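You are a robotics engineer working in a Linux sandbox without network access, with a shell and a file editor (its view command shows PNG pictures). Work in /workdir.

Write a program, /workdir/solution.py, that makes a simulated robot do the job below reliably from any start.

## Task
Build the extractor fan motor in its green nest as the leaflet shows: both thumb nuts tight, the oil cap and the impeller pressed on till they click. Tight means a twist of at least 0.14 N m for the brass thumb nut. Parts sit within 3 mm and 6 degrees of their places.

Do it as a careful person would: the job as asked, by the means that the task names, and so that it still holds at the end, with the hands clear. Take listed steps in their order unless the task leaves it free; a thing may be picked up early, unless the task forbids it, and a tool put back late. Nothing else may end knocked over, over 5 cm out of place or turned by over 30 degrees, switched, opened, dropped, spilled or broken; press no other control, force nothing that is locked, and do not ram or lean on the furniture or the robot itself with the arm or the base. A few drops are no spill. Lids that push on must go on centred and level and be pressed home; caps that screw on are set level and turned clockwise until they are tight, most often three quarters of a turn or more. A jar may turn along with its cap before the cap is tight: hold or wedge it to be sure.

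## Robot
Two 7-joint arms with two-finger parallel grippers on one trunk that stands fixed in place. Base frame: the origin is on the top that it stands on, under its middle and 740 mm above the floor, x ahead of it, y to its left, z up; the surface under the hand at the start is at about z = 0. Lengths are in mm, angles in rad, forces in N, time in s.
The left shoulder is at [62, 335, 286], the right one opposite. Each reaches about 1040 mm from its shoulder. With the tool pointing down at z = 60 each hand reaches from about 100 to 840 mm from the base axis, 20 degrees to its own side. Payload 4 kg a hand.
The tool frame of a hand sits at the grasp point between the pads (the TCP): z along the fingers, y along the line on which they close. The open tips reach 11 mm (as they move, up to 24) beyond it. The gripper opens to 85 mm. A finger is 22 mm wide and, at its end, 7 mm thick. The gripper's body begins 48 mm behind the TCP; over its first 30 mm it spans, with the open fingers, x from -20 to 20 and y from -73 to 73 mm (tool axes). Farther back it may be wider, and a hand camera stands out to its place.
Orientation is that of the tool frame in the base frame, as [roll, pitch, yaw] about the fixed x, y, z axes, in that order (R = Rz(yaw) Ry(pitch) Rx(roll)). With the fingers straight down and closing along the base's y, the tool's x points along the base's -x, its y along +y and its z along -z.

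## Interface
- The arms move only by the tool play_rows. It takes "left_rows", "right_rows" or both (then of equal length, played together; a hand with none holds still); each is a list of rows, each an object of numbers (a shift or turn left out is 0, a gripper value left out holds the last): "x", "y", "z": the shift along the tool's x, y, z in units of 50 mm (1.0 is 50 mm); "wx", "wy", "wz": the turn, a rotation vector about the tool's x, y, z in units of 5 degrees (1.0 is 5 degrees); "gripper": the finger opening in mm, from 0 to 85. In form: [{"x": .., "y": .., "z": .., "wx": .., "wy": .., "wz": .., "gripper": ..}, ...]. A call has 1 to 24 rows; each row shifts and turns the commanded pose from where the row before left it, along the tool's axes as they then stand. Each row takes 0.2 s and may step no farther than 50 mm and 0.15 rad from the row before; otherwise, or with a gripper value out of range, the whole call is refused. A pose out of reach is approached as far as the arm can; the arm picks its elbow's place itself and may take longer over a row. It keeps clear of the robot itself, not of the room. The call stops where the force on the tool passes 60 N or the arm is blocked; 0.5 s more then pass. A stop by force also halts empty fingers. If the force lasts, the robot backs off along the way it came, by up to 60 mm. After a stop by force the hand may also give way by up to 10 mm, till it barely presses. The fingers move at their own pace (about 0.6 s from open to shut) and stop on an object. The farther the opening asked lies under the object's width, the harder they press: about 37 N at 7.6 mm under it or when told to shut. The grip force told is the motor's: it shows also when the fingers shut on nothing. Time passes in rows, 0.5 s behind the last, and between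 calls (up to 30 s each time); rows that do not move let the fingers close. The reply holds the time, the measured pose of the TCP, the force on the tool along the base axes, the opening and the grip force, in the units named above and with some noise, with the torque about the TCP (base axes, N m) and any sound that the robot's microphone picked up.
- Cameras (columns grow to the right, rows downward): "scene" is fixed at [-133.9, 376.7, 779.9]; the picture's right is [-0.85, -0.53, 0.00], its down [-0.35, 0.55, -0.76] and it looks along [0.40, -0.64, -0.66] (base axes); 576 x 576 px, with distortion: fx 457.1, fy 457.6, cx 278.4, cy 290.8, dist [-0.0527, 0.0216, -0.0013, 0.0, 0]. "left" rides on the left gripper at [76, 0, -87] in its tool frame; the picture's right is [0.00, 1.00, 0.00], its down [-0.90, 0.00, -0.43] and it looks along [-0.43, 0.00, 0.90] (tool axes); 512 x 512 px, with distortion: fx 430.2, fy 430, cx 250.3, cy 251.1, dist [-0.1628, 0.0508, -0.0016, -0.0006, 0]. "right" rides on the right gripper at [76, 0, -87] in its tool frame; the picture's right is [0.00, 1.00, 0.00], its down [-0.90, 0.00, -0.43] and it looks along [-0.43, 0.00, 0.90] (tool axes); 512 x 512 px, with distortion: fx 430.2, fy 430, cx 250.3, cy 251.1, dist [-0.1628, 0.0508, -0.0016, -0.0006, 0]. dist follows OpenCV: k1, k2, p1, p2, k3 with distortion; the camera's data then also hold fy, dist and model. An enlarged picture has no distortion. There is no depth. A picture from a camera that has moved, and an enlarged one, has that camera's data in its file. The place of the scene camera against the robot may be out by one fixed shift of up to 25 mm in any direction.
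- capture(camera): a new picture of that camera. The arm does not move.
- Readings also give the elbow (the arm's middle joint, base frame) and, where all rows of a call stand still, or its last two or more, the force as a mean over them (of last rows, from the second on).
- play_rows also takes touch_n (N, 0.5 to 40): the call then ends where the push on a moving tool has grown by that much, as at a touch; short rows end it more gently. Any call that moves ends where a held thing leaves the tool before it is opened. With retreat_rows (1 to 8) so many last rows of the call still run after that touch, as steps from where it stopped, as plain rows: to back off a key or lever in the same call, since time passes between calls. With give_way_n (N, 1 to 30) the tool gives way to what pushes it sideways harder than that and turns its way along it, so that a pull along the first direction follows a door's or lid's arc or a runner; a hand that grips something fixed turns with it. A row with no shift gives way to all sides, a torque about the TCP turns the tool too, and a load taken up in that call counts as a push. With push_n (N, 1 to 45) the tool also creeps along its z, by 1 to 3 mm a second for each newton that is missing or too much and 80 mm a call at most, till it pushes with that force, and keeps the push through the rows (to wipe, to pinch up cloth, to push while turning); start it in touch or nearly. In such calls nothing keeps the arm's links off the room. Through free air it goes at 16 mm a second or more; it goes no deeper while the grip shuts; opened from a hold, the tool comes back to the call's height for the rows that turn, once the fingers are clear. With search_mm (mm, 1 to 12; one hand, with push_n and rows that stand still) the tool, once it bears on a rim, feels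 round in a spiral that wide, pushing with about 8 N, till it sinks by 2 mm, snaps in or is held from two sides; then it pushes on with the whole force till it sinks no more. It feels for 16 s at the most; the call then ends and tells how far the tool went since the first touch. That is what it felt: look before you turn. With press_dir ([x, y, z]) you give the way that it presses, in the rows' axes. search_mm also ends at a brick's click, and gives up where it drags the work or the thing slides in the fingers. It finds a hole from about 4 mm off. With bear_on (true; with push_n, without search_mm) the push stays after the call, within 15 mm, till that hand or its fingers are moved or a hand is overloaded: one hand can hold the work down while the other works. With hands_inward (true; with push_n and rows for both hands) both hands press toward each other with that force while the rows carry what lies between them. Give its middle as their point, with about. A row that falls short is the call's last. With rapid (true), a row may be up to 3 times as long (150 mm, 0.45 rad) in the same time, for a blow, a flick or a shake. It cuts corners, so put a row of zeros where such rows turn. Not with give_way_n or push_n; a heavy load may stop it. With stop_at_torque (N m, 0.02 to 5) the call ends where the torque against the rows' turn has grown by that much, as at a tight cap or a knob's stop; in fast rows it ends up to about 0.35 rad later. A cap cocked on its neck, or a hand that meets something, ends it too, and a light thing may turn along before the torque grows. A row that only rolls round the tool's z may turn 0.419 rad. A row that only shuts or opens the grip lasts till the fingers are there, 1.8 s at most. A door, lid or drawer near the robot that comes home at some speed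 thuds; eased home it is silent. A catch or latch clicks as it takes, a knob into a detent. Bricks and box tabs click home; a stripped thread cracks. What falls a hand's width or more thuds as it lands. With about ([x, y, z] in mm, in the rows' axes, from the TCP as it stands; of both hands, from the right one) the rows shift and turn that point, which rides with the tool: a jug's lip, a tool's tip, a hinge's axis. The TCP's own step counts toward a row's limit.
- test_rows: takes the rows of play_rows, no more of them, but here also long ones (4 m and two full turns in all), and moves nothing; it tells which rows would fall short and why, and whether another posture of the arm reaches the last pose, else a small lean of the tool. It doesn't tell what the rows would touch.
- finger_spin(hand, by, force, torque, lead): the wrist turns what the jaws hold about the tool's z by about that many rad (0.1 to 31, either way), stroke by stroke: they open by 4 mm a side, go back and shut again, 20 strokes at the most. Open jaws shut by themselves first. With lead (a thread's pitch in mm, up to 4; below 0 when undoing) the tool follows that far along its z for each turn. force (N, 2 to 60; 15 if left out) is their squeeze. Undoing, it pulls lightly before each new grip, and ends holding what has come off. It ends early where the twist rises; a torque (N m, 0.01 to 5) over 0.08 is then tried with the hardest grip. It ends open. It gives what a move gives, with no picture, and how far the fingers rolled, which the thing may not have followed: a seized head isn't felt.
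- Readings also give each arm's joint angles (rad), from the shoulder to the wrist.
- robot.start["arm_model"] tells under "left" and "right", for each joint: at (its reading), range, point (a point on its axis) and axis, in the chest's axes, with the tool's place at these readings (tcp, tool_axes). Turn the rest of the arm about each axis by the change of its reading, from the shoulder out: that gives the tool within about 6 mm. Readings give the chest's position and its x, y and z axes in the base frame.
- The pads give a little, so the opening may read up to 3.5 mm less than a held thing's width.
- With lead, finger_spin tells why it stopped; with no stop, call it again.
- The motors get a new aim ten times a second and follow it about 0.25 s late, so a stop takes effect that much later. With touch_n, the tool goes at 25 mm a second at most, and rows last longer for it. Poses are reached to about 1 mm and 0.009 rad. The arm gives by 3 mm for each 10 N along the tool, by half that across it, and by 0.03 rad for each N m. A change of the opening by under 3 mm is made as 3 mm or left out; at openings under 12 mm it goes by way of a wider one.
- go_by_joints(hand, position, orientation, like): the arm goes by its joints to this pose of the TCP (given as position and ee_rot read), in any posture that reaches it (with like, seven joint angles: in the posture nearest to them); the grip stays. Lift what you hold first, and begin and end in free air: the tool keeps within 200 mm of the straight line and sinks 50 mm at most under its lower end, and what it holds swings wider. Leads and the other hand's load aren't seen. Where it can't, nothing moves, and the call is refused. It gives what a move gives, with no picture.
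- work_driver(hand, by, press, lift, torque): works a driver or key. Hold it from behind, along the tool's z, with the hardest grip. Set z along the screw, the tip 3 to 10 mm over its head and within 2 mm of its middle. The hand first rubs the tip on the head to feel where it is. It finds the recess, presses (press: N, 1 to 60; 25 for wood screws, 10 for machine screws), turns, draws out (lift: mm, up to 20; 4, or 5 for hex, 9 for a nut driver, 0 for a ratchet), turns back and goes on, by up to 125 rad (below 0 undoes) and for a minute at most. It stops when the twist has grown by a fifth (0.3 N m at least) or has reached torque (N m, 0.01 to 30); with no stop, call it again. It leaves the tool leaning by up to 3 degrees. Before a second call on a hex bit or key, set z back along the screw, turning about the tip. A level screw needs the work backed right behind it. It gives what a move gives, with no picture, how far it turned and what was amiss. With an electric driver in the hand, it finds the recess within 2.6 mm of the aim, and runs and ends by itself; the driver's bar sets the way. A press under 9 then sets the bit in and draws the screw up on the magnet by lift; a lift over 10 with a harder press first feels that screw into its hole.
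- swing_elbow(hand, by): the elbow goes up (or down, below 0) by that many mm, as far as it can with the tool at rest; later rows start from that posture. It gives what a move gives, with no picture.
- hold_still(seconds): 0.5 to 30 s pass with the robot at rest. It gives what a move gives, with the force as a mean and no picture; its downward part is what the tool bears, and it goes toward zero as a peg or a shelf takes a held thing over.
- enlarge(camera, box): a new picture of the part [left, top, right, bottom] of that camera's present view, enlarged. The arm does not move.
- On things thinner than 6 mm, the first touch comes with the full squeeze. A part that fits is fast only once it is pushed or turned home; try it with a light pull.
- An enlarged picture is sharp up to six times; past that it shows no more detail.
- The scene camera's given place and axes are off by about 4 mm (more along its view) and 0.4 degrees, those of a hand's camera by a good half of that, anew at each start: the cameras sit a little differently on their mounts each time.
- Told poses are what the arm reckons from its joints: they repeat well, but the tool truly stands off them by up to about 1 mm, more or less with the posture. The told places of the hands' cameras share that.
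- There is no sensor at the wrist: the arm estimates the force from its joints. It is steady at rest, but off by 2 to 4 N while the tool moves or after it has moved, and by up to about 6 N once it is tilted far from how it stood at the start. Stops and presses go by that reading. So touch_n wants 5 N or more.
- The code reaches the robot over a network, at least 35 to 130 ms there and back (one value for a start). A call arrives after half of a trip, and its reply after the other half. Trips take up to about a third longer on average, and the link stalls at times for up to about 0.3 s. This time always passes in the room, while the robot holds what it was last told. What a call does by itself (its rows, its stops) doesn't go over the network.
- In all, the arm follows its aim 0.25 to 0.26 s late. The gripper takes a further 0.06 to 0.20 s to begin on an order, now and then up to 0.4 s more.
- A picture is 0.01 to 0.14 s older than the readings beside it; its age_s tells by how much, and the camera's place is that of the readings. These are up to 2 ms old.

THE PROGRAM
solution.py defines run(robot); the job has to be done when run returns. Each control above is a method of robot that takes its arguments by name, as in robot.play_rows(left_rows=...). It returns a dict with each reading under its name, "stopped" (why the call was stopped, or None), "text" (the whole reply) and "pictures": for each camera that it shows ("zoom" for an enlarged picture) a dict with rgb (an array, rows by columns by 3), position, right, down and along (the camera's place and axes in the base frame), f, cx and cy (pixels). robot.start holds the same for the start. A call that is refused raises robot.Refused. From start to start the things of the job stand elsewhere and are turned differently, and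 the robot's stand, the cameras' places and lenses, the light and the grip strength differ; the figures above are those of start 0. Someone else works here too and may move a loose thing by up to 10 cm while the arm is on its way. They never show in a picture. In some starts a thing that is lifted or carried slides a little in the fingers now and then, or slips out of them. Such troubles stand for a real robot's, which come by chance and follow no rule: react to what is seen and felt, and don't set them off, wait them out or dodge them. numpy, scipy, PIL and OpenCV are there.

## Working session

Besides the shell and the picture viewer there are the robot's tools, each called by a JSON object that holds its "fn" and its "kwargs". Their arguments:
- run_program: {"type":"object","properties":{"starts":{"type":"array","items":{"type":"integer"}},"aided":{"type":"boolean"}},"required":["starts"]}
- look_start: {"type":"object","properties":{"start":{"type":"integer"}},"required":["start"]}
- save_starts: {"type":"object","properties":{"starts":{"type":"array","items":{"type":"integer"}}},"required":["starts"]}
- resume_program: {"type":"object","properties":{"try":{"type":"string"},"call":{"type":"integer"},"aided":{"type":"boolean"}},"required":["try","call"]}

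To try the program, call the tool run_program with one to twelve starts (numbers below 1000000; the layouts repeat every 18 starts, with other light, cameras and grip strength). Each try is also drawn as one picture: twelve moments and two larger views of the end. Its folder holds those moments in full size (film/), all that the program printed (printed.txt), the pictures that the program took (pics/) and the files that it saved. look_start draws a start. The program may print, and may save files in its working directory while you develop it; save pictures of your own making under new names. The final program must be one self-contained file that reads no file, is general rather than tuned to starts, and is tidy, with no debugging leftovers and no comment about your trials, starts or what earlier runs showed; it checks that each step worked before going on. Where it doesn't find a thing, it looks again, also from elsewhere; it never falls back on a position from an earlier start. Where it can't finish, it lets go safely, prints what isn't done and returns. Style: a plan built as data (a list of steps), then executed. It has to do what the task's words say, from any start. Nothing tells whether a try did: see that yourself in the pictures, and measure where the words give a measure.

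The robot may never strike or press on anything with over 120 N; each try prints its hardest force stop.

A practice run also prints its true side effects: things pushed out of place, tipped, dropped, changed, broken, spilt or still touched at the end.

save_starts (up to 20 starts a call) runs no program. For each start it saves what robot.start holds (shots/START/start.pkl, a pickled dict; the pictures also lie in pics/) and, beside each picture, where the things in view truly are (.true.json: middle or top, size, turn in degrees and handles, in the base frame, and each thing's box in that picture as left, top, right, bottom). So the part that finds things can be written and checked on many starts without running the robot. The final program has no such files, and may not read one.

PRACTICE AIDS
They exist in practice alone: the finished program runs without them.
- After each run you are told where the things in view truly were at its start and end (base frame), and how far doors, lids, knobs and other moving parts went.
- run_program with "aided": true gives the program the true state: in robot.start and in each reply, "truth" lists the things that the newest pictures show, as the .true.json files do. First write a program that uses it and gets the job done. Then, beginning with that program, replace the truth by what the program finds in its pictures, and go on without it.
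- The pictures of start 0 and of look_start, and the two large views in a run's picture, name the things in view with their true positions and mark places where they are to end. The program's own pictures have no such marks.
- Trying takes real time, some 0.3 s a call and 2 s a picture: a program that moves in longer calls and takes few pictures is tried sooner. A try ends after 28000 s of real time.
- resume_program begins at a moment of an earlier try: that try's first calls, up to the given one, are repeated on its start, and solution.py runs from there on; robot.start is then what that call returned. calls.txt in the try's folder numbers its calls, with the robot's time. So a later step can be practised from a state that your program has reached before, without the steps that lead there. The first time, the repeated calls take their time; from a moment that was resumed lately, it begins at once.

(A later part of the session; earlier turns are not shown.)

```bash
cd /workdir && wc -l src/* dev/* && cat src/00_head.py src/10_geometry.py src/20_parts.py
```

```text
    11 src/00_head.py
   240 src/10_geometry.py
   177 src/20_parts.py
   201 src/30_vision.py
   228 src/35_finding.py
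   143 src/40_arm.py
   158 src/50_grasping.py
   235 src/60_building.py
    59 dev/dbg.py
    14 dev/e1.py
    17 dev/e2.py
    20 dev/e3.py
    26 dev/e4.py
    26 dev/e5.py
    26 dev/e6.py
    29 dev/e7.py
    17 dev/e8.py
    42 dev/lib.py
     3 dev/mk.sh
    16 dev/mont.py
    14 dev/sf1.py
    19 dev/sf2.py
    21 dev/sf3.py
    27 dev/sf4.py
   141 dev/shapefit.py
     9 dev/t1.py
     5 dev/t10.py
    10 dev/t11.py
     6 dev/t12.py
     7 dev/t2.py
    40 dev/t3.py
    33 dev/t4.py
     6 dev/t5.py
    15 dev/t6.py
     2 dev/t7.py
     7 dev/t8.py
    31 dev/t9.py
   140 dev/xlib.py
  2221 total
"""Builds the extractor fan motor in its green nest, step by step as the leaflet shows."""
import itertools
import math
from dataclasses import dataclass
from functools import cached_property, lru_cache

import cv2
import numpy as np
from scipy.spatial.transform import Rotation


# ---------------------------------------------------------------- geometry

UP = np.array([0.0, 0.0, 1.0])


def unit(v):
    v = np.asarray(v, float)
    return v / np.maximum(np.linalg.norm(v, axis=-1, keepdims=True), 1e-9)


def wrap(angle, period=2 * math.pi):
    return (angle + period / 2) % period - period / 2


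def turn(vector):
    return Rotation.from_rotvec(vector).as_matrix()


def turn_of(matrix):
    return Rotation.from_matrix(matrix).as_rotvec()


def about_y(angle):
    c, s = math.cos(angle), math.sin(angle)
    return np.array([[c, 0, s], [0, 1, 0], [-s, 0, c]])


def about_z(angle):
    c, s = math.cos(angle), math.sin(angle)
    return np.array([[c, -s, 0], [s, c, 0], [0, 0, 1]])


def swing(a, b):
    """The shortest turn that takes direction a to direction b."""
    axis = np.cross(a, b)
    if np.linalg.norm(axis) < 1e-6 and np.dot(a, b) < 0:
        axis = np.cross(a, [1.0, 0.3, 0.1])
    return turn(unit(axis) * math.acos(np.clip(np.dot(a, b), -1, 1)))


class Pose:
    """A place p (mm) and axes R."""

    def __init__(self, p=(0, 0, 0), R=None):
        self.p = np.array(p, float)
        self.R = np.eye(3) if R is None else R

    def __matmul__(self, other):
        return Pose(self.R @ other.p + self.p, self.R @ other.R)

    def __call__(self, points):
        return np.asarray(points, float) @ self.R.T + self.p

    def inverse(self):
        return Pose(-self.R.T @ self.p, self.R.T)

    def shifted(self, by):
        return Pose(self.p + by, self.R)

    def raised(self, by):
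        return self.shifted(UP * by)

    @property
    def yaw(self):
        level = swing(self.R[:, 2], UP) @ self.R
        return math.atan2(level[1, 0], level[0, 0])

    @property
    def tilt(self):
        return math.acos(np.clip(self.R[2, 2], -1, 1))


def standing(x, y, z=0.0, yaw=0.0):
    return Pose((x, y, z), about_z(yaw))


# ---------------------------------------------------------------- solids

def line_samples(a, b, pitch):
    a, b = np.array(a, float), np.array(b, float)
    n = max(1, round(np.linalg.norm(b - a) / pitch))
    share = (np.arange(n) + 0.5)[:, None] / n
    return np.hstack([a + share * (b - a), np.tile(unit(b - a), (n, 1))])


class Region:
    """A flat figure with a quick test for points well inside it."""

    def __init__(self, outline):
        self.outline = np.array(outline, float)
        self.grain = max(0.04, np.ptp(self.outline, axis=0).max() / 1500)
        self.origin = self.outline.min(0) - 3 * self.grain

    @cached_property
    def mask(self):
        corners = (self.outline - self.origin) / self.grain
        mask = np.zeros(corners.max(0).astype(int)[::-1] + 5, np.uint8)
        cv2.fillPoly(mask, [np.round(corners * 16).astype(np.int32)], 1, shift=4)
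        return cv2.erode(mask, np.ones((5, 5), np.uint8)) > 0

    def holds(self, a, b):
        i = np.clip((a - self.origin[0]) / self.grain + 0.5, 0, self.mask.shape[1] - 1)
        j = np.clip((b - self.origin[1]) / self.grain + 0.5, 0, self.mask.shape[0] - 1)
        return self.mask[j.astype(int), i.astype(int)]


class Lathe:
    """A turned solid, given by its (radius, height) profile; plain lists corners that show no edge."""

    def __init__(self, profile, x=0.0, y=0.0, plain=()):
        self.profile, self.centre, self.plain = np.array(profile, float), np.array([x, y, 0.0]), plain
        r, z = self.profile.T
        self.low = self.centre + [-r.max(), -r.max(), z.min()]
        self.high = self.centre + [r.max(), r.max(), z.max()]
        self.region = Region(np.where(self.profile[:, :1] == 0, self.profile - [1, 0], self.profile))

    def holds(self, points):
        d = points - self.centre
        return self.region.holds(np.hypot(d[:, 0], d[:, 1]), d[:, 2])

    def edges(self, pitch):
        found = []
        for k, (r, z) in enumerate(self.profile):
            if r > 0 and k not in self.plain:
                a = np.linspace(0, 2 * math.pi, max(8, round(2 * math.pi * r / pitch)), endpoint=False)
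                c, s = np.cos(a), np.sin(a)
                found.append(np.column_stack([r * c, r * s, z + 0 * a, -s, c, 0 * a]) + [*self.centre, 0, 0, 0])
        return found

    def outlines(self, eye, pitch):
        """The lines along which the round walls turn away from the eye."""
        found = []
        d = eye - self.centre
        for (r, z0), (r1, z1) in zip(self.profile, self.profile[1:]):
            if r > 0 and r == r1 and z1 > z0 and math.hypot(d[0], d[1]) > 1.2 * r:
                for side in (-1, 1):
                    a = math.atan2(d[1], d[0]) + side * math.acos(r / math.hypot(d[0], d[1]))
                    foot = self.centre + [r * math.cos(a), r * math.sin(a), 0]
                    found.append(line_samples(foot + UP * z0, foot + UP * z1, pitch))
        return found


class Prism:
    """A flat outline drawn up from z0 to z1."""

    def __init__(self, outline, z0, z1, uprights=True):
        self.region, self.uprights = Region(outline), uprights
        self.low = np.append(self.region.outline.min(0), z0)
        self.high = np.append(self.region.outline.max(0), z1)

    def holds(self, points):
        between = (points[:, 2] > self.low[2] + 0.08) & (points[:, 2] < self.high[2] - 0.08)
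        return between & self.region.holds(points[:, 0], points[:, 1])

    def edges(self, pitch):
        found, corners = [], self.region.outline
        for a, b in zip(corners, np.roll(corners, -1, 0)):
            found += [line_samples([*a, z], [*b, z], pitch) for z in (self.low[2], self.high[2])]
            if self.uprights:
                found.append(line_samples([*a, self.low[2]], [*a, self.high[2]], pitch))
        return found

    def outlines(self, eye, pitch):
        return []


def box(x0, x1, y0, y1, z0, z1, uprights=True):
    return Prism([(x0, y0), (x1, y0), (x1, y1), (x0, y1)], z0, z1, uprights)


def mirrored(half):
    """A whole outline from its half at x > 0."""
    return list(half) + [(-x, y) for x, y in half[::-1]]


class Shape:
    """Solids less hollows. It knows which of its edges an eye can see.

    lines are further edges; cores are solids that hide things but show no edges.
    """

    def __init__(self, solids, hollows=(), lines=(), cores=(), pitch=1.0):
        self.solids, self.hollows, self.lines, self.pitch = list(solids), list(hollows), lines, pitch
        self.bulk = self.solids + list(cores)
        ends = np.reshape(lines, (-1, 3))
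        self.low = np.vstack([s.low for s in self.bulk] + [ends]).min(0)
        self.high = np.vstack([s.high for s in self.bulk] + [ends]).max(0)
        self.middle = (self.low + self.high) / 2

    def holds(self, points):
        inside = np.zeros(len(points), bool)
        for solid in self.bulk:
            inside |= solid.holds(points)
        for hollow in self.hollows:
            inside &= ~hollow.holds(points)
        return inside

    @cached_property
    def edges(self):
        found = [e for s in self.solids + self.hollows for e in s.edges(self.pitch)]
        return np.vstack(found + [line_samples(a, b, self.pitch) for a, b in self.lines])

    @cached_property
    def lumps(self):
        """Point sets whose convex hulls make up the shape, roughly."""
        lumps = [np.vstack(solid.edges(3.0))[:, :3] for solid in self.bulk]
        return lumps + ([np.reshape(self.lines, (-1, 3))] if self.lines else [])

    @cached_property
    def cloud(self):
        """Points on the edges and through the inside, for keeping clear of the shape."""
        inner = [np.stack(np.meshgrid(*(np.linspace(a + 0.2, b - 0.2, 1 + math.ceil((b - a) / 6))
                                        for a, b in zip(s.low, s.high))), -1).reshape(-1, 3) for s in self.bulk]
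        grid = np.vstack(inner)
        points = np.vstack([grid[self.holds(grid)], self.samples(np.array([1e3, 0, 0]))[:, :3]])
        return points[np.unique(np.round(points / 1.8), axis=0, return_index=True)[1]]

    def samples(self, eye):
        """Rows of (point, direction) on the edges and outlines, hidden ones too."""
        return np.vstack([self.edges] + [e for s in self.solids for e in s.outlines(eye, self.pitch)])

    def hides(self, points, eye):
        rays = eye - points
        length = np.linalg.norm(rays, axis=1)
        rays = rays / length[:, None] + 1e-9
        hidden = np.zeros(len(points), bool)
        for solid in self.bulk:
            a, b = (solid.low - points) / rays, (solid.high - points) / rays
            enter = np.maximum(np.minimum(a, b).max(1), 0.3)
            leave = np.minimum(np.maximum(a, b).min(1), length)
            hit = np.flatnonzero((leave > enter) & ~hidden)
            if len(hit):
                steps = np.linspace(0.01, 0.98, 14) ** 1.5
                t = enter[hit, None] + steps * (leave - enter)[hit, None]
                probes = (points[hit, None] + t[..., None] * rays[hit, None]).reshape(-1, 3)
                inside = solid.holds(probes)
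                for hollow in self.hollows:
                    inside &= ~hollow.holds(probes)
                hidden[hit] = inside.reshape(len(hit), -1).any(1)
        return hidden
# ---------------------------------------------------------------- the parts
# Each part's origin lies at its foot, on its axis. The nest's x runs along the studs, its y toward the posts.

STUD_X, STUD_TOP, SHAFT_TOP = 32.0, 71.0, 95.0


def nest_shape():
    solids = [box(-67.3, 67.3, -34.4, 59.4, 0.8, 7.6, uprights=False)]
    pocket = [(22.3, -15.1), (46.1, -15.1), (46.1, 15.1), (22.3, 15.1),
              (22.3, 9.7), (40.6, 9.7), (40.6, -9.7), (22.3, -9.7)]
    bolt = [(4.45 * math.sin(k * math.pi / 3), 4.45 * math.cos(k * math.pi / 3)) for k in range(6)]
    for side in (-1, 1):
        solids.append(Lathe([(0, 9), (5, 9), (5, 33.7), (4.2, 34.5), (0, 34.5)], side * 33, 36))
        solids.append(Prism([(side * x, y) for x, y in pocket], 9, 16.5))
        solids += [Prism(np.add(bolt, (side * 58, y)), 9, 11.7) for y in (-25, 50)]
    return Shape(solids, pitch=1.8)


def bracket_shape():
    solids = [Lathe([(6.3, 3), (8.8, 3), (8.8, 11.5), (7.3, 11.5), (6.3, 10.5)])]
    for side in (-1, 1):
        solids += [box(side * 8.5, side * 39.6, -8.95, 8.95, 0, 8.8),
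                   Lathe([(0, 8.8), (6.95, 8.8), (6.95, 24.7), (6.2, 25.5), (0, 25.5)], side * STUD_X),
                   Lathe([(0, 25.5), (2.4, 25.5), (2.4, 69.7), (1.55, STUD_TOP), (0, STUD_TOP)], side * STUD_X)]
    return Shape(solids, cores=[box(-9, 9, -8.95, 8.95, 0, 3)], pitch=1.2)


def core_shape():
    half = [(36.9, -20), (39, -17.9), (39, 42.9), (36.9, 45), (21, 45),
            (21, 39.9), (26.9, 39.9), (26.9, 30), (21, 30), (21, 20)]
    holes = [Lathe([(0, -0.4), (r, -0.4), (r, 0), (r, 16), (r, 16.4), (0, 16.4)], x, plain=(1, 4))
             for r, x in ((14.45, 0), (2.75, STUD_X), (2.75, -STUD_X))]
    return Shape([Prism(mirrored(half), 0, 16)], holes, pitch=1.5)


def coil_shape():
    solids = []
    for side in (-1, 1):
        solids += [box(side * 18.2, side * 19.9, -12.8, 12.8, 0, 33.8),
                   box(side * 19.9, side * 26.3, -4.3, 4.3, 10.4, 23.2),
                   box(side * 18.8, side * 19.3, 12.8, 24, 14.4, 19.4)]
    return Shape(solids, cores=[box(-17, 17, -12, 12, 6, 28), box(-17, 17, -8, 8, 2, 32)], pitch=1.2)


def rotor_shape():
    return Shape([Lathe([(0, 0), (2, 0), (3, 1), (3, 17), (0, 17)], plain=(1, 3)),
                  Lathe([(0, 17), (11.5, 17), (13, 18.6), (13, 20), (13.8, 20), (13.8, 36), (13, 36),
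                         (13, 37.4), (11.5, 39), (0, 39)], plain=(3, 6)),
                  Lathe([(0, 39), (3, 39), (3, 93.9), (2, SHAFT_TOP), (0, SHAFT_TOP)])])


def bridge_shape():
    solids = [Lathe([(6.3, 14), (11.8, 14), (11.8, 27), (7.3, 27), (6.3, 26)])]
    for side in (-1, 1):
        solids += [Lathe([(2.9, 0), (7.85, 0), (7.85, 19), (2.9, 19)], side * STUD_X),
                   box(side * 9, side * 28, -6.4, 6.4, 12, 18, uprights=False)]
    return Shape(solids)


def impeller_shape():
    blade = np.array([(7.3, -3.4, 1.6), (22.1, -10.4, 1.6), (32.1, -14, 1.8), (40.6, -9, 4), (42, 0, 6.4),
                      (40.7, 10, 9), (32.7, 14.6, 10.8), (24.3, 12.4, 11.6), (7.2, 3.9, 10.9)])
    blades = [blade @ about_z(k * 2 * math.pi / 5).T for k in range(5)]
    hub = Lathe([(0, 0), (9, 0), (9, 12.3), (9, 22.2), (7.5, 23.7), (0, 23.7)], plain=(1,))
    return Shape([hub], lines=[pair for b in blades for pair in zip(b, b[1:])])


def ring_shape(*profile):
    return Shape([Lathe(profile)], pitch=0.7)


@dataclass(eq=False)
class Grip:
    """Pads close on a width round point, along across (None: any way square to the axis); tips go bite beyond it."""
    point: tuple
    width: float
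    bite: float
    across: tuple = None


@dataclass
class Tint:
    """Ranges of a colour against the table's: hue in degrees (0 is red, 90 yellow), the others as logarithms."""
    hue: tuple
    strength: tuple
    brightness: tuple

    def matches(self, red, green, blue):
        colour = math.degrees(math.atan2(green - blue, red - green)), math.hypot(green - blue, red - green), green
        return all(low <= value <= high for value, (low, high) in zip(colour, (self.hue, self.strength, self.brightness)))


@dataclass(eq=False)
class Kind:
    """folds counts the like positions round the axis (0: round); falls are the tilts at which it can also lie;
    brass marks points whose colour tells the front from the back."""
    name: str
    shape: Shape
    folds: int
    tint: Tint
    grips: tuple = ()
    falls: tuple = ()
    count: int = 1
    brass: list = None

    def resting(self, fall):
        axes = turn([fall, 0, 0])
        middle = axes @ self.shape.middle
        return Pose((-middle[0], -middle[1], -(self.shape.edges[:, :3] @ axes[2]).min()) if fall else (0, 0, 0), axes)


GREY = Tint((-180, 180), (0, 0.13), (-0.8, 0.6))
SIDE, OVER = math.pi / 2, math.pi
X, Y = (1, 0, 0), (0, 1, 0)

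NEST = Kind('nest', nest_shape(), 1, Tint((135, 180), (0.12, 0.7), (-1, 0)))
BLOCK = Kind('rotor block', Shape([box(-25, 25, -25, 25, 0, 20)], pitch=1.5), 4, Tint((35, 62), (0.2, 0.6), (-0.7, 0.1)))
BRACKET = Kind('studded bracket', bracket_shape(), 2, GREY,
               (Grip((0, 0, 6), 17.9, 4, Y), Grip((0, 0, 5), 79.2, 3, X)), (SIDE,))
CORE = Kind('stator core', core_shape(), 1, GREY, (Grip((0, 0, 9), 40, 6, Y), Grip((0, 10, 9), 78, 6, X)))
COIL = Kind('field coil', coil_shape(), 1, Tint((-160, -85), (0.16, 1.1), (-0.8, 0.2)),
            (Grip((0, 0, 29), 39.8, 4.8, X),), (SIDE,), brass=[(x, y, 18) for x in (-19, 19) for y in (19, 21, 23)])
ROTOR = Kind('rotor', rotor_shape(), 0, GREY, (Grip((0, 0, 62), 6, 10),), (SIDE,))
BRIDGE = Kind('bridge bracket', bridge_shape(), 2, GREY,
              (Grip((0, 0, 21.5), 23.6, 5.5), Grip((0, 0, 11), 79.7, 5, X)), (SIDE, OVER))
IMPELLER = Kind('impeller', impeller_shape(), 5, GREY, (Grip((0, 0, 18), 18, 4.5),), (OVER,))
BUSH = Kind('bronze bush', ring_shape((3.25, 0), (5.1, 0), (6.05, 1), (6.05, 8.8), (8.95, 8.8), (8.95, 16.4),
                                      (8.65, 16.7), (4.45, 16.7), (3.25, 15.5)),
            0, Tint((35, 64), (0.25, 1), (-0.9, 0.5)), (Grip((0, 0, 13), 17.9, 3.2),), (SIDE, OVER), 2)
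SPACER = Kind('shaft spacer', ring_shape((3.3, 0), (5.7, 0), (6, 0.3), (6, 9.7), (5.7, 10), (4.15, 10), (3.3, 9.2)),
              0, Tint((-20, 22), (0.25, 1.5), (-1.8, -0.2)), (Grip((0, 0, 6), 12, 4),), (SIDE,))
FELT = Kind('felt ring', ring_shape((3.4, 0), (8.5, 0), (8.8, 0.3), (8.8, 7.5), (8.5, 7.8), (4.25, 7.8), (3.4, 7)),
            0, Tint((40, 125), (0.03, 0.2), (-0.15, 0.5)), (Grip((0, 0, 4.5), 17.6, 2.8),), (SIDE,))
NUT = Kind('thumb nut', ring_shape((2.6, 0), (6, 0), (6, 8), (10, 8), (10, 19.3), (9.4, 19.9), (3.1, 19.9), (2.6, 19.4)),
           0, Tint((64, 98), (0.22, 1.1), (-0.7, 0.7)), (Grip((0, 0, 15), 20, 4.5),), (SIDE, OVER), 2)
CAP = Kind('oil cap', ring_shape((3.6, 0), (12.4, 0), (12.4, 18.45), (12.1, 18.75), (3.9, 18.75), (3.6, 18.45)),
           0, Tint((-180, 180), (0, 0.13), (-1.8, -0.4)), (Grip((0, 0, 12.5), 24.8, 5.5),), (SIDE,))
KINDS = (NEST, BLOCK, CORE, IMPELLER, COIL, BRACKET, BRIDGE, ROTOR, CAP, NUT, BUSH, FELT, SPACER)


# ---------------------------------------------------------------- the gripper, in tool axes
# Blocks are (x0, x1, y0, y1, z0, z1).

BODY = [(-20, 20, -45, 45, -78, -48), (-53, 100, -40, 40, -120, -76), (-48, 86, -48, 48, -175, -120),
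        (-50, 50, -60, 60, -360, -175)]


def tip_reach(opening):
    """How far the finger tips stand out beyond the TCP."""
    return 24.3 - 57.15 + math.sqrt(57.15 ** 2 - (opening / 2 - 5.9) ** 2)


def finger_blocks(narrow, wide):
    """The room that the pads, their backs, the knuckles and the links take between two openings."""
    a, b, far, near = narrow / 2, wide / 2, tip_reach(narrow), tip_reach(wide)
    one = [(-11, 11, a, b + 7, near - 37.5, far), (-8, 8, a + 6, b + 13.5, near - 45, far - 6.5),
           (-17.5, 17.5, a, b + 18, near - 56, far - 39), (-13.5, 13.5, a + 14, b + 33, near - 62, far - 43),
           (-20, 20, min(a, 8), max(b + 33, 62), -80, far - 56)]
    return one + [(x0, x1, -y1, -y0, z0, z1) for x0, x1, y0, y1, z0, z1 in one]


@lru_cache(maxsize=32)
def fingers_shape(opening):
    grown = np.array(finger_blocks(opening, opening)) + 0.5 * np.array([-1, 1, -1, 1, -1, 1])
    return Shape([box(*block) for block in grown])


def pads_shape(opening):
    """The edges of the two pads that the hand's own camera sees."""
    tip, lines = tip_reach(opening), []
    for side in (-1, 1):
        face, seam, back = (side * (opening / 2 + d) for d in (0.2, 1.75, 6.87))
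        root = tip - 37.55
        lines += [((11, back, root + 1), (11, back, tip - 5)), ((11, seam, root + 1), (11, seam, tip - 5)),
                  ((11, seam, root), (11, back, root)), ((10, seam, root), (7, seam, root)),
                  ((-11, face, tip - 5), (-11, face, root + 4)), ((-7, face, tip), (7, face, tip))]
    return Shape([], lines=lines, pitch=0.6)
```

```bash
cd /workdir && cat src/30_vision.py src/35_finding.py
```

```text
# ---------------------------------------------------------------- seeing

class View:
    """One picture with its camera. covers lists the (shape, pose) pairs that stand in the way."""

    def __init__(self, picture, mount=Pose(), covers=()):
        u, _, v = np.linalg.svd(np.column_stack([picture[k] for k in ('right', 'down', 'along')]))
        self.camera = Pose(picture['position'], u @ v) @ mount
        self.f, self.centre = picture['f'], np.array([picture['cx'], picture['cy']])
        self.rgb, self.covers = picture['rgb'], list(covers)
        self.size = np.array(self.rgb.shape[1::-1])

    @cached_property
    def light(self):
        return cv2.GaussianBlur(np.log(self.rgb.astype(np.float32) + 20), (0, 0), 0.8)

    @cached_property
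    def sharp(self):
        """Where the picture has sharp edges, which shadows have not."""
        detail = self.light - cv2.GaussianBlur(self.light, (0, 0), 2.5)
        return cv2.dilate((np.linalg.norm(edge_field(detail), axis=2) > 0.36).astype(np.uint8), disc(2))

    @cached_property
    def bare(self):
        """Where the picture may show the bare table."""
        off = self.light - np.median(self.light[::4, ::4][self.sharp[::4, ::4] == 0], axis=0)
        return (self.sharp == 0) & (np.ptp(off, axis=2) < 0.13) & (off[..., 1] > -0.7)

    def project(self, points):
        local = (points - self.camera.p) @ self.camera.R
        return self.centre + self.f * local[..., :2] / np.maximum(local[..., 2:], 1)

    def shows(self, points, border=4):
        pixels = self.project(points)
        return ((pixels > border) & (pixels < self.size - 1 - border)).all(-1)

    def ground(self, pixel, z=0.0):
        """Where the ray through a pixel meets the height z."""
        ray = self.camera.R @ np.append((np.asarray(pixel) - self.centre) / self.f, 1)
        return self.camera.p + ray * (z - self.camera.p[2]) / min(ray[2], -1e-3)

    def pixel_size(self, point):
        return (point - self.camera.p) @ self.camera.R[:, 2] / self.f

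    def visible(self, bodies, covers=()):
        """The edge points of some (shape, pose) pairs that the picture should show, and their directions."""
        points, directions = [], []
        for shape, pose in bodies:
            samples = shape.samples(pose.inverse()(self.camera.p))
            points.append(pose(samples[:, :3]))
            directions.append(samples[:, 3:] @ pose.R.T)
        points, directions = np.vstack(points), np.vstack(directions)
        keep = np.flatnonzero(self.shows(points))
        for shape, pose in [*bodies, *covers, *self.covers]:
            local = pose.inverse()
            inside = local(points[keep])
            keep = keep[~shape.hides(inside, local(self.camera.p)) & ~shape.holds(inside)]
        return points[keep], directions[keep]

    def silhouette(self, shape, pose):
        """A mask of the picture's part that the shape's solids take up."""
        mask = np.zeros(self.rgb.shape[:2], np.uint8)
        for points in shape.lumps:
            cv2.fillConvexPoly(mask, cv2.convexHull(np.round(self.project(pose(points))).astype(np.int32)), 1)
        return mask

    def colour(self, shape, pose):
        """A thing's colour against the bare table around it; None if it does not stand on bare table."""
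        inside, size = self.silhouette(shape, pose), self.pixel_size(pose.p)
        left, top, width, height = cv2.boundingRect(inside)
        rim = int(25 / size)
        near = np.s_[max(0, top - rim):top + height + rim, max(0, left - rim):left + width + rim]
        inside, light = inside[near], self.light[near]
        away = cv2.distanceTransform(1 - inside, cv2.DIST_L2, 3) * size
        own, ring = cv2.erode(inside, disc(1)) > 0, (away > 5) & (away < 25)
        around = ring & self.bare[near]
        if own.sum() < 10 or around.sum() <= 0.25 * ring.sum():
            return None
        return np.median(light[own], axis=0) - np.median(light[around], axis=0)

    def normals(self, points, directions):
        pixels = self.project(points)
        along = unit(self.project(points + 0.1 * directions) - pixels)
        return pixels, np.column_stack([-along[:, 1], along[:, 0]])

    def nearest_edges(self, points, directions, reach):
        """For each model point: how far across (px) the picture's edge lies, how sure that is, and the normal."""
        pixels, normals = self.normals(points, directions)
        along = normals[:, ::-1] * [1, -1]
        steps = np.arange(-int(2.5 * reach + 3), int(2.5 * reach + 3) + 1.0)
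        strips = []
        for k in (-2, 0, 2):
            grid = (pixels[:, None] + steps[:, None] * normals[:, None] + k * along[:, None]).astype(np.float32)
            strips.append(cv2.remap(self.light, grid, None, cv2.INTER_LINEAR, borderMode=cv2.BORDER_REPLICATE))
        profile = sum(strips) / 3
        slope = np.linalg.norm(profile[:, 2:] - profile[:, :-2], axis=2)
        lengthwise = np.linalg.norm(strips[2] - strips[0], axis=2)[:, 2:-2] / 2
        before, here, after = slope[:, :-2], slope[:, 1:-1], slope[:, 2:]
        peak = (here > before) & (here >= after)
        where = steps[2:-2] + peak * 0.5 * (before - after) / np.where(peak, before - 2 * here + after, 1)
        strength = here ** 2 / (here ** 2 + 0.06 ** 2 + (3 * lengthwise) ** 2)
        weight = peak * strength * np.exp(-where ** 2 / (2 * reach ** 2))
        total = weight.sum(1)
        return (weight * where).sum(1) / (total + 1e-9), weight.max(1), normals

    def lock(self, points, directions, span):
        """The shift in the picture (px, up to span mm) that best lays the model's edges on the picture's."""
        size = self.pixel_size(points.mean(0))
        shrink = max(1.0, 0.3 / size)
        light = cv2.resize(self.light, None, fx=1 / shrink, fy=1 / shrink, interpolation=cv2.INTER_AREA)
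        field = cv2.GaussianBlur(edge_field(light), (0, 0), 0.8)
        pixels, normals = self.normals(points, directions)
        pixels = (pixels + 0.5) / shrink - 0.5
        r = int(span / size / shrink) + 1
        field = cv2.copyMakeBorder(field, r, r + 2, r, r + 2, cv2.BORDER_CONSTANT)
        pattern = np.zeros((light.shape[0] + 2, light.shape[1] + 2, 2), np.float32)
        i, j = np.round(pixels).astype(int).T
        np.add.at(pattern, (j, i), doubled(normals))
        scores = cv2.matchTemplate(field, pattern, cv2.TM_CCORR)
        return (np.array(cv2.minMaxLoc(scores)[3]) - r) * shrink


def disc(radius):
    return cv2.getStructuringElement(cv2.MORPH_ELLIPSE, (2 * radius + 1, 2 * radius + 1))


def doubled(normals):
    """Directions as vectors of twice their angle, so that opposite ones are alike."""
    x, y = normals[..., 0], normals[..., 1]
    return np.stack([x * x - y * y, 2 * x * y], -1)


def edge_field(light):
    """Per pixel: the doubled direction of the edge there, of length 0 (none) to 1 (clear)."""
    dx, dy = (cv2.Sobel(light, cv2.CV_32F, *order, scale=0.25) for order in ((1, 0), (0, 1)))
    xx, yy, xy = (dx * dx).sum(2), (dy * dy).sum(2), (dx * dy).sum(2)
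    return np.dstack([xx - yy, 2 * xy]) / (xx + yy + 0.07 ** 2)[..., None]


@dataclass
class Fit:
    pose: Pose
    score: float


def best(fits):
    return max(fits, key=lambda found: found.score)


def fit(bodies, pose, views, slack, tilt, spin, covers=(), span=0.0, pivot=None):
    """Lays a model on the edges in the views, starting from pose and kept near it.

    bodies is a shape, or (shape, pose) pairs that move as one. slack (mm along the base axes),
    tilt and spin (rad) tell how far off the start may be; span (mm) first searches that far sideways.
    The score is the share of the model's edges that the pictures show.
    """
    bodies = [(bodies, Pose())] if isinstance(bodies, Shape) else bodies
    pivot = bodies[0][0].middle if pivot is None else np.array(pivot, float)
    stiffness = np.diag(1 / np.array([*np.broadcast_to(slack, 3), tilt, tilt, spin], float) ** 2)
    start = pose

    def edges():
        found = [(v, *v.visible([(s, pose @ p) for s, p in bodies], covers)) for v in views]
        local = pose.inverse()
        return [(v, local(points), directions @ pose.R) for v, points, directions in found if len(points) > 15]

    def step(rows):
        moved = np.append(pose(pivot) - start(pivot), turn_of(pose.R @ start.R.T))
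        matrix, pull = stiffness.copy(), -stiffness @ moved
        for view, points, normals, offsets, weights in rows:
            local = (points - view.camera.p) @ view.camera.R
            across = np.column_stack([normals, -(normals * local[:, :2]).sum(1) / local[:, 2]])
            across = across @ view.camera.R.T * view.f / local[:, 2:]
            jacobian = np.hstack([across, np.cross(points - pose(pivot), across)])
            matrix += jacobian.T @ (jacobian * weights[:, None])
            pull += jacobian.T @ (weights * offsets)
        change = np.linalg.solve(matrix, pull)
        R = turn(change[3:]) @ pose.R
        return Pose(pose(pivot) + change[:3] - R @ pivot, R)

    seen = edges()
    if not seen:
        return Fit(pose, 0.0)
    if span:
        marks = [(v, points.mean(0), v.lock(pose(points), directions @ pose.R.T, span)) for v, points, directions in seen]
        for _ in range(3):
            pose = step([(view, np.tile(pose(mark), (2, 1)), np.eye(2),
                          shift + view.project(start(mark)) - view.project(pose(mark)), np.ones(2))
                         for view, mark, shift in marks])
    for reaches in ((4, 4, 3, 3, 2), (2, 1.5, 1.5, 1, 1, 1)):
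        seen = edges()
        for reach in reaches:
            rows = []
            for view, points, directions in seen:
                wide = max(1.0, reach * min(1.0, 0.25 / view.pixel_size(pose(pivot))))
                offsets, sure, normals = view.nearest_edges(pose(points), directions @ pose.R.T, wide)
                weights = sure / (sure + 0.3) * min(1, 250 / len(points)) / (0.5 + wide ** 2)
                rows.append((view, pose(points), normals, offsets, weights))
            pose = step(rows)
    sure = [view.nearest_edges(pose(points), directions @ pose.R.T, 1.3)[1] for view, points, directions in seen]
    return Fit(pose, float(np.concatenate(sure).mean()) if sure else 0.0)


# ---------------------------------------------------------------- finding things on the table

@dataclass(eq=False)
class Thing:
    kind: Kind
    pose: Pose

    @property
    def body(self):
        return self.kind.shape, self.pose

    @property
    def middle(self):
        return self.pose(self.kind.shape.middle)

    @property
    def cloud(self):
        return self.pose(self.kind.shape.cloud)

    def overlaps(self, other):
        """Whether the two would have to run through each other."""
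        if np.linalg.norm(self.middle - other.middle) > 140:
            return False
        mine, theirs = self.cloud, other.cloud
        if other.kind is NEST:
            return other.kind.shape.holds(other.pose.inverse()(mine[mine[:, 2] > 10])).sum() > 0.05 * len(mine)
        outline = cv2.convexHull(theirs[:, :2].astype(np.float32))
        return cv2.pointPolygonTest(outline, tuple(self.middle[:2]), True) > (-8 if other.kind is self.kind else 0)

    def views_of(self, views, share=0.6):
        """The views, three at most, that show the most of it."""
        shown = [(view.shows(self.cloud[::5]).mean(), view) for view in views]
        return [view for part, view in sorted(shown, key=lambda pair: -pair[0])[:3] if part >= share]

    def has_its_colour(self, views):
        colours = [colour for view in views if (colour := view.colour(*self.body)) is not None]
        return bool(colours) and self.kind.tint.matches(*np.median(colours, axis=0))

    def right_way_round(self, views):
        """Its pose, or the pose half a turn on, whichever has the brass where the views show it."""
        def brassiness(pose):
            total = 0.0
            for view in views:
                pixels = view.project(pose(self.kind.brass)).astype(np.float32)[None]
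                near = disc(math.ceil(1.2 / view.pixel_size(pose.p)))
                yellow = cv2.dilate(view.light[..., 0] - view.light[..., 2], near)
                total += cv2.remap(yellow, pixels, None, cv2.INTER_LINEAR, borderMode=cv2.BORDER_REPLICATE).sum()
            return total

        if self.kind.brass is None or self.pose.tilt > 0.3:
            return self.pose
        return max(self.pose, self.pose @ standing(0, 0, 0, math.pi), key=brassiness)


@lru_cache(maxsize=None)
def template(kind, fall):
    """Some of the level edges that show from above when the thing rests in that way: points and headings."""
    rest, shape, found = kind.resting(fall), kind.shape, []
    for k in range(3):
        eye = rest.inverse()(about_z(0.4 + k * 2.1) @ [150, 0, 420])
        samples = shape.samples(eye)
        samples = samples[~shape.hides(samples[:, :3], eye) & ~shape.holds(samples[:, :3])]
        found.append(np.hstack([rest(samples[:, :3]), samples[:, 3:] @ rest.R.T]))
    found = np.vstack(found)
    found = found[np.abs(found[:, 5]) < 0.6]
    found = found[np.random.default_rng(0).permutation(len(found))[:90]]
    return found[:, :3], np.arctan2(found[:, 4], found[:, 3])


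class Chart:
    """The edges of some views from above, laid over each other on level planes. Rows run along x."""
    CELL, FINE, LEVEL, RIM = 1.5, 0.75, 4.0, 56

    def __init__(self, views):
        self.views = views
        corners = [np.array([view.ground(pixel * view.size)[:2] for pixel in np.ndindex(2, 2)]) for view in views]
        self.origin = np.vstack(corners).min(0) - self.RIM * self.CELL
        self.cells = (np.ptp(np.vstack(corners), axis=0) / self.CELL).astype(int) + 2 * self.RIM
        self.plans = [self.plan(view, outline) for view, outline in zip(views, corners)]
        self.layers = {}

    def plan(self, view, outline):
        """A view's edges as if its camera looked straight down, and the ground point of their first cell."""
        low = outline.min(0)
        x, y = np.meshgrid(*(np.arange(a, b, self.FINE) for a, b in zip(low, outline.max(0))), indexing='ij')
        pixels = view.project(np.dstack([x, y, 0 * x])).astype(np.float32)
        light = cv2.remap(view.light, pixels, None, cv2.INTER_LINEAR, borderMode=cv2.BORDER_REPLICATE)
        shown = ((pixels > 2) & (pixels < view.size - 3)).all(-1)
        field = np.dstack([edge_field(light), np.ones(x.shape, np.float32)]) * shown[..., None]
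        return cv2.GaussianBlur(field, (0, 0), 1.2), low

    def layer(self, level):
        if level not in self.layers:
            total = np.zeros((*self.cells, 3), np.float32)
            for view, (field, low) in zip(self.views, self.plans):
                eye = view.camera.p
                scale = eye[2] / (eye[2] - level * self.LEVEL)
                shift = (eye[:2] + (self.origin - eye[:2]) * scale - low) / self.FINE
                step = scale * self.CELL / self.FINE
                total += cv2.warpAffine(field, np.array([[step, 0, shift[1]], [0, step, shift[0]]]), self.cells[::-1],
                                        flags=cv2.INTER_LINEAR | cv2.WARP_INVERSE_MAP)
            self.layers[level] = [total[..., k] / np.maximum(total[..., 2], 1) for k in (0, 1)]
        return self.layers[level]

    def proposals(self, kind, fall, number=50):
        """The poses at which the thing's level edges lie best on the chart's."""
        points, headings = template(kind, fall)
        folds = kind.folds if fall in (0, OVER) else 1
        turns = math.ceil(2 * math.pi * np.linalg.norm(points[:, :2], axis=1).mean() / 3.5 / folds) if folds else 1
        yaws = np.arange(turns) * 2 * math.pi / max(folds, 1) / turns
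        h, w = self.cells - 2 * self.RIM
        top, top_yaw = np.zeros((h, w), np.float32), np.zeros((h, w), np.float32)
        for yaw in yaws:
            total = np.zeros((h, w), np.float32)
            cells = np.round((points @ about_z(yaw).T) / [self.CELL, self.CELL, self.LEVEL]).astype(int)
            for (i, j, level), heading in zip(cells + [self.RIM, self.RIM, 0], 2 * (headings + yaw)):
                for field, share in zip(self.layer(level), (math.cos(heading), -math.sin(heading))):
                    cv2.scaleAdd(field[i:i + h, j:j + w], share, total, total)
            top_yaw[total > top] = yaw
            top = np.maximum(top, total)
        peaks = np.argwhere((top == cv2.dilate(top, np.ones((9, 9), np.uint8))) & (top > 0.03 * len(points)))
        peaks = peaks[np.argsort(-top[tuple(peaks.T)])[:number]]
        return [standing(*(self.origin + (peak + self.RIM) * self.CELL), 0, top_yaw[tuple(peak)]) @ kind.resting(fall)
                for peak in peaks]


class Bench:
    """What is known of the table: the nest, the loose things, the parts built in and the open ground."""
    CELL, ORIGIN, CELLS = 4.0, np.array([-200.0, -1000.0]), (280, 440)
    SURE = 0.4

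    def __init__(self, posts):
        self.nest, self.loose, self.built, self.posts = None, [], [], posts
        self.used = np.zeros((0, 2))
        self.open = np.zeros(self.CELLS, bool)
        self.ground = np.dstack([*(np.indices(self.CELLS) * self.CELL + self.ORIGIN[:, None, None]), np.zeros(self.CELLS)])
        self.heaps = np.zeros((0, 3))

    @property
    def things(self):
        return [self.nest] * bool(self.nest) + self.built + self.loose

    def missing(self, kind):
        return kind.count - sum(thing.kind is kind for thing in self.things)

    def check(self, thing, views):
        """How well the views show the thing near its pose, and the better pose."""
        views = thing.views_of(views)
        if not views or not thing.has_its_colour(views):
            return Fit(thing.pose, 0.0)
        covers = [other.body for other in self.things if other is not thing and np.linalg.norm(other.middle - thing.middle) < 100]
        upright = thing.pose.tilt < 0.03
        return fit(thing.kind.shape, thing.right_way_round(views), views,
                   (3, 3, 0.5 if upright else 2), 0.002 if upright else 0.1, 0.1, covers)

    def update(self, views):
        """Forgets the things that the views no longer show, and looks in them for those not known."""
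        self.loose = [thing for thing in self.loose
                      if not thing.views_of(views, 1.0) or self.check(thing, views).score > 0.8 * self.SURE]
        chart = Chart(views)
        for kind in KINDS:
            self.find(chart, kind, [0], self.SURE + 0.12)
        for kind in KINDS:
            self.find(chart, kind, [0, *kind.falls], self.SURE)
        self.map_ground(views)

    def find(self, chart, kind, falls, least):
        """Takes in the best matches for the things of this kind that are still missing."""
        def room_for(thing):
            clear = all(np.linalg.norm(thing.middle[:2] - (x, y)) > radius for x, y, radius in self.posts)
            return clear and thing.middle[0] > -20 and not any(thing.overlaps(other) for other in self.things)

        found = []
        for fall in falls if self.missing(kind) else ():
            hopefuls = (Thing(kind, pose) for pose in chart.proposals(kind, fall))
            fits = (self.check(thing, chart.views) for thing in hopefuls if room_for(thing))
            tried = itertools.islice((seen for seen in fits if seen.score > 0), 3 + 2 * kind.count)
            found += [seen for seen in tried if seen.score > least + 0.08 * bool(fall)]
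        for seen in sorted(found, key=lambda seen: -seen.score):
            thing = Thing(kind, seen.pose)
            if self.missing(kind) and room_for(thing):
                if kind is NEST:
                    self.nest = thing
                else:
                    self.loose.append(thing)
                self.used = np.vstack([self.used, thing.middle[:2]])

    def map_ground(self, views):
        """Ground is open where some view shows it plain. The rest is taken for steep heaps."""
        covered, plain = np.zeros(self.CELLS, bool), np.zeros(self.CELLS, bool)
        for view in views:
            busy = view.sharp.copy()
            for thing in self.things:
                if view.shows(thing.middle, -150):
                    busy[cv2.dilate(view.silhouette(*thing.body), disc(13)) > 0] = 0
            busy = cv2.morphologyEx(busy, cv2.MORPH_CLOSE, disc(24))
            shown = view.shows(self.ground)
            i, j = view.project(self.ground[shown]).astype(int).T
            covered |= shown
            plain[shown] |= busy[j, i] == 0
        self.open[covered] = plain[covered]
        unknown = cv2.morphologyEx((~self.open).astype(np.uint8), cv2.MORPH_OPEN, np.ones((3, 3), np.uint8))
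        _, patches, sizes, _ = cv2.connectedComponentsWithStats(1 - unknown)
        unknown[sizes[patches, cv2.CC_STAT_AREA] < 1500] = 1
        depth = cv2.distanceTransform(unknown, cv2.DIST_L2, 5) * self.CELL
        tops = (self.ground + np.clip(1.6 * depth, 22, 290)[..., None] * UP)[::2, ::2]
        self.heaps = tops[(depth[::2, ::2] > 0) & (depth[::2, ::2] < 220)]

    def obstacles(self, near, reach=330.0, without=None):
        """Points on whatever stands within reach of a place."""
        ring = np.array([(math.cos(a), math.sin(a), z) for a in np.arange(0, 6.28, 0.15) for z in range(10, 400, 15)])
        points = np.vstack([self.heaps] + [ring * (radius, radius, 1) + (x, y, 0) for x, y, radius in self.posts]
                           + [thing.cloud for thing in self.things if thing is not without])
        return points[np.linalg.norm(points[:, :2] - near[:2], axis=1) < reach]

    def free_spots(self, near, without):
        """Places with bare table around them, in the area where the parts lie; the roomy and near ones first."""
        taken = np.zeros(self.CELLS, np.uint8)
        cells = np.round((self.obstacles(near, 1e4, without)[:, :2] - self.ORIGIN) / self.CELL).astype(int)
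        taken[tuple(np.clip(cells, 0, np.subtract(self.CELLS, 1)).T)] = 1
        room = cv2.distanceTransform(1 - taken, cv2.DIST_L2, 5) * self.CELL
        area = cv2.convexHull(np.round((self.used - self.ORIGIN) / self.CELL).astype(np.int32)[:, ::-1])
        room *= cv2.fillConvexPoly(np.zeros(self.CELLS, np.uint8), area, 1) * self.open
        merit = (np.minimum(room, 75) - 0.06 * np.linalg.norm(self.ground - near, axis=2))[::5, ::5]
        spots = np.argwhere(room[::5, ::5] > 25)
        return [self.ground[5 * i, 5 * j] for i, j in spots[np.argsort(-merit[tuple(spots.T)])]]
```

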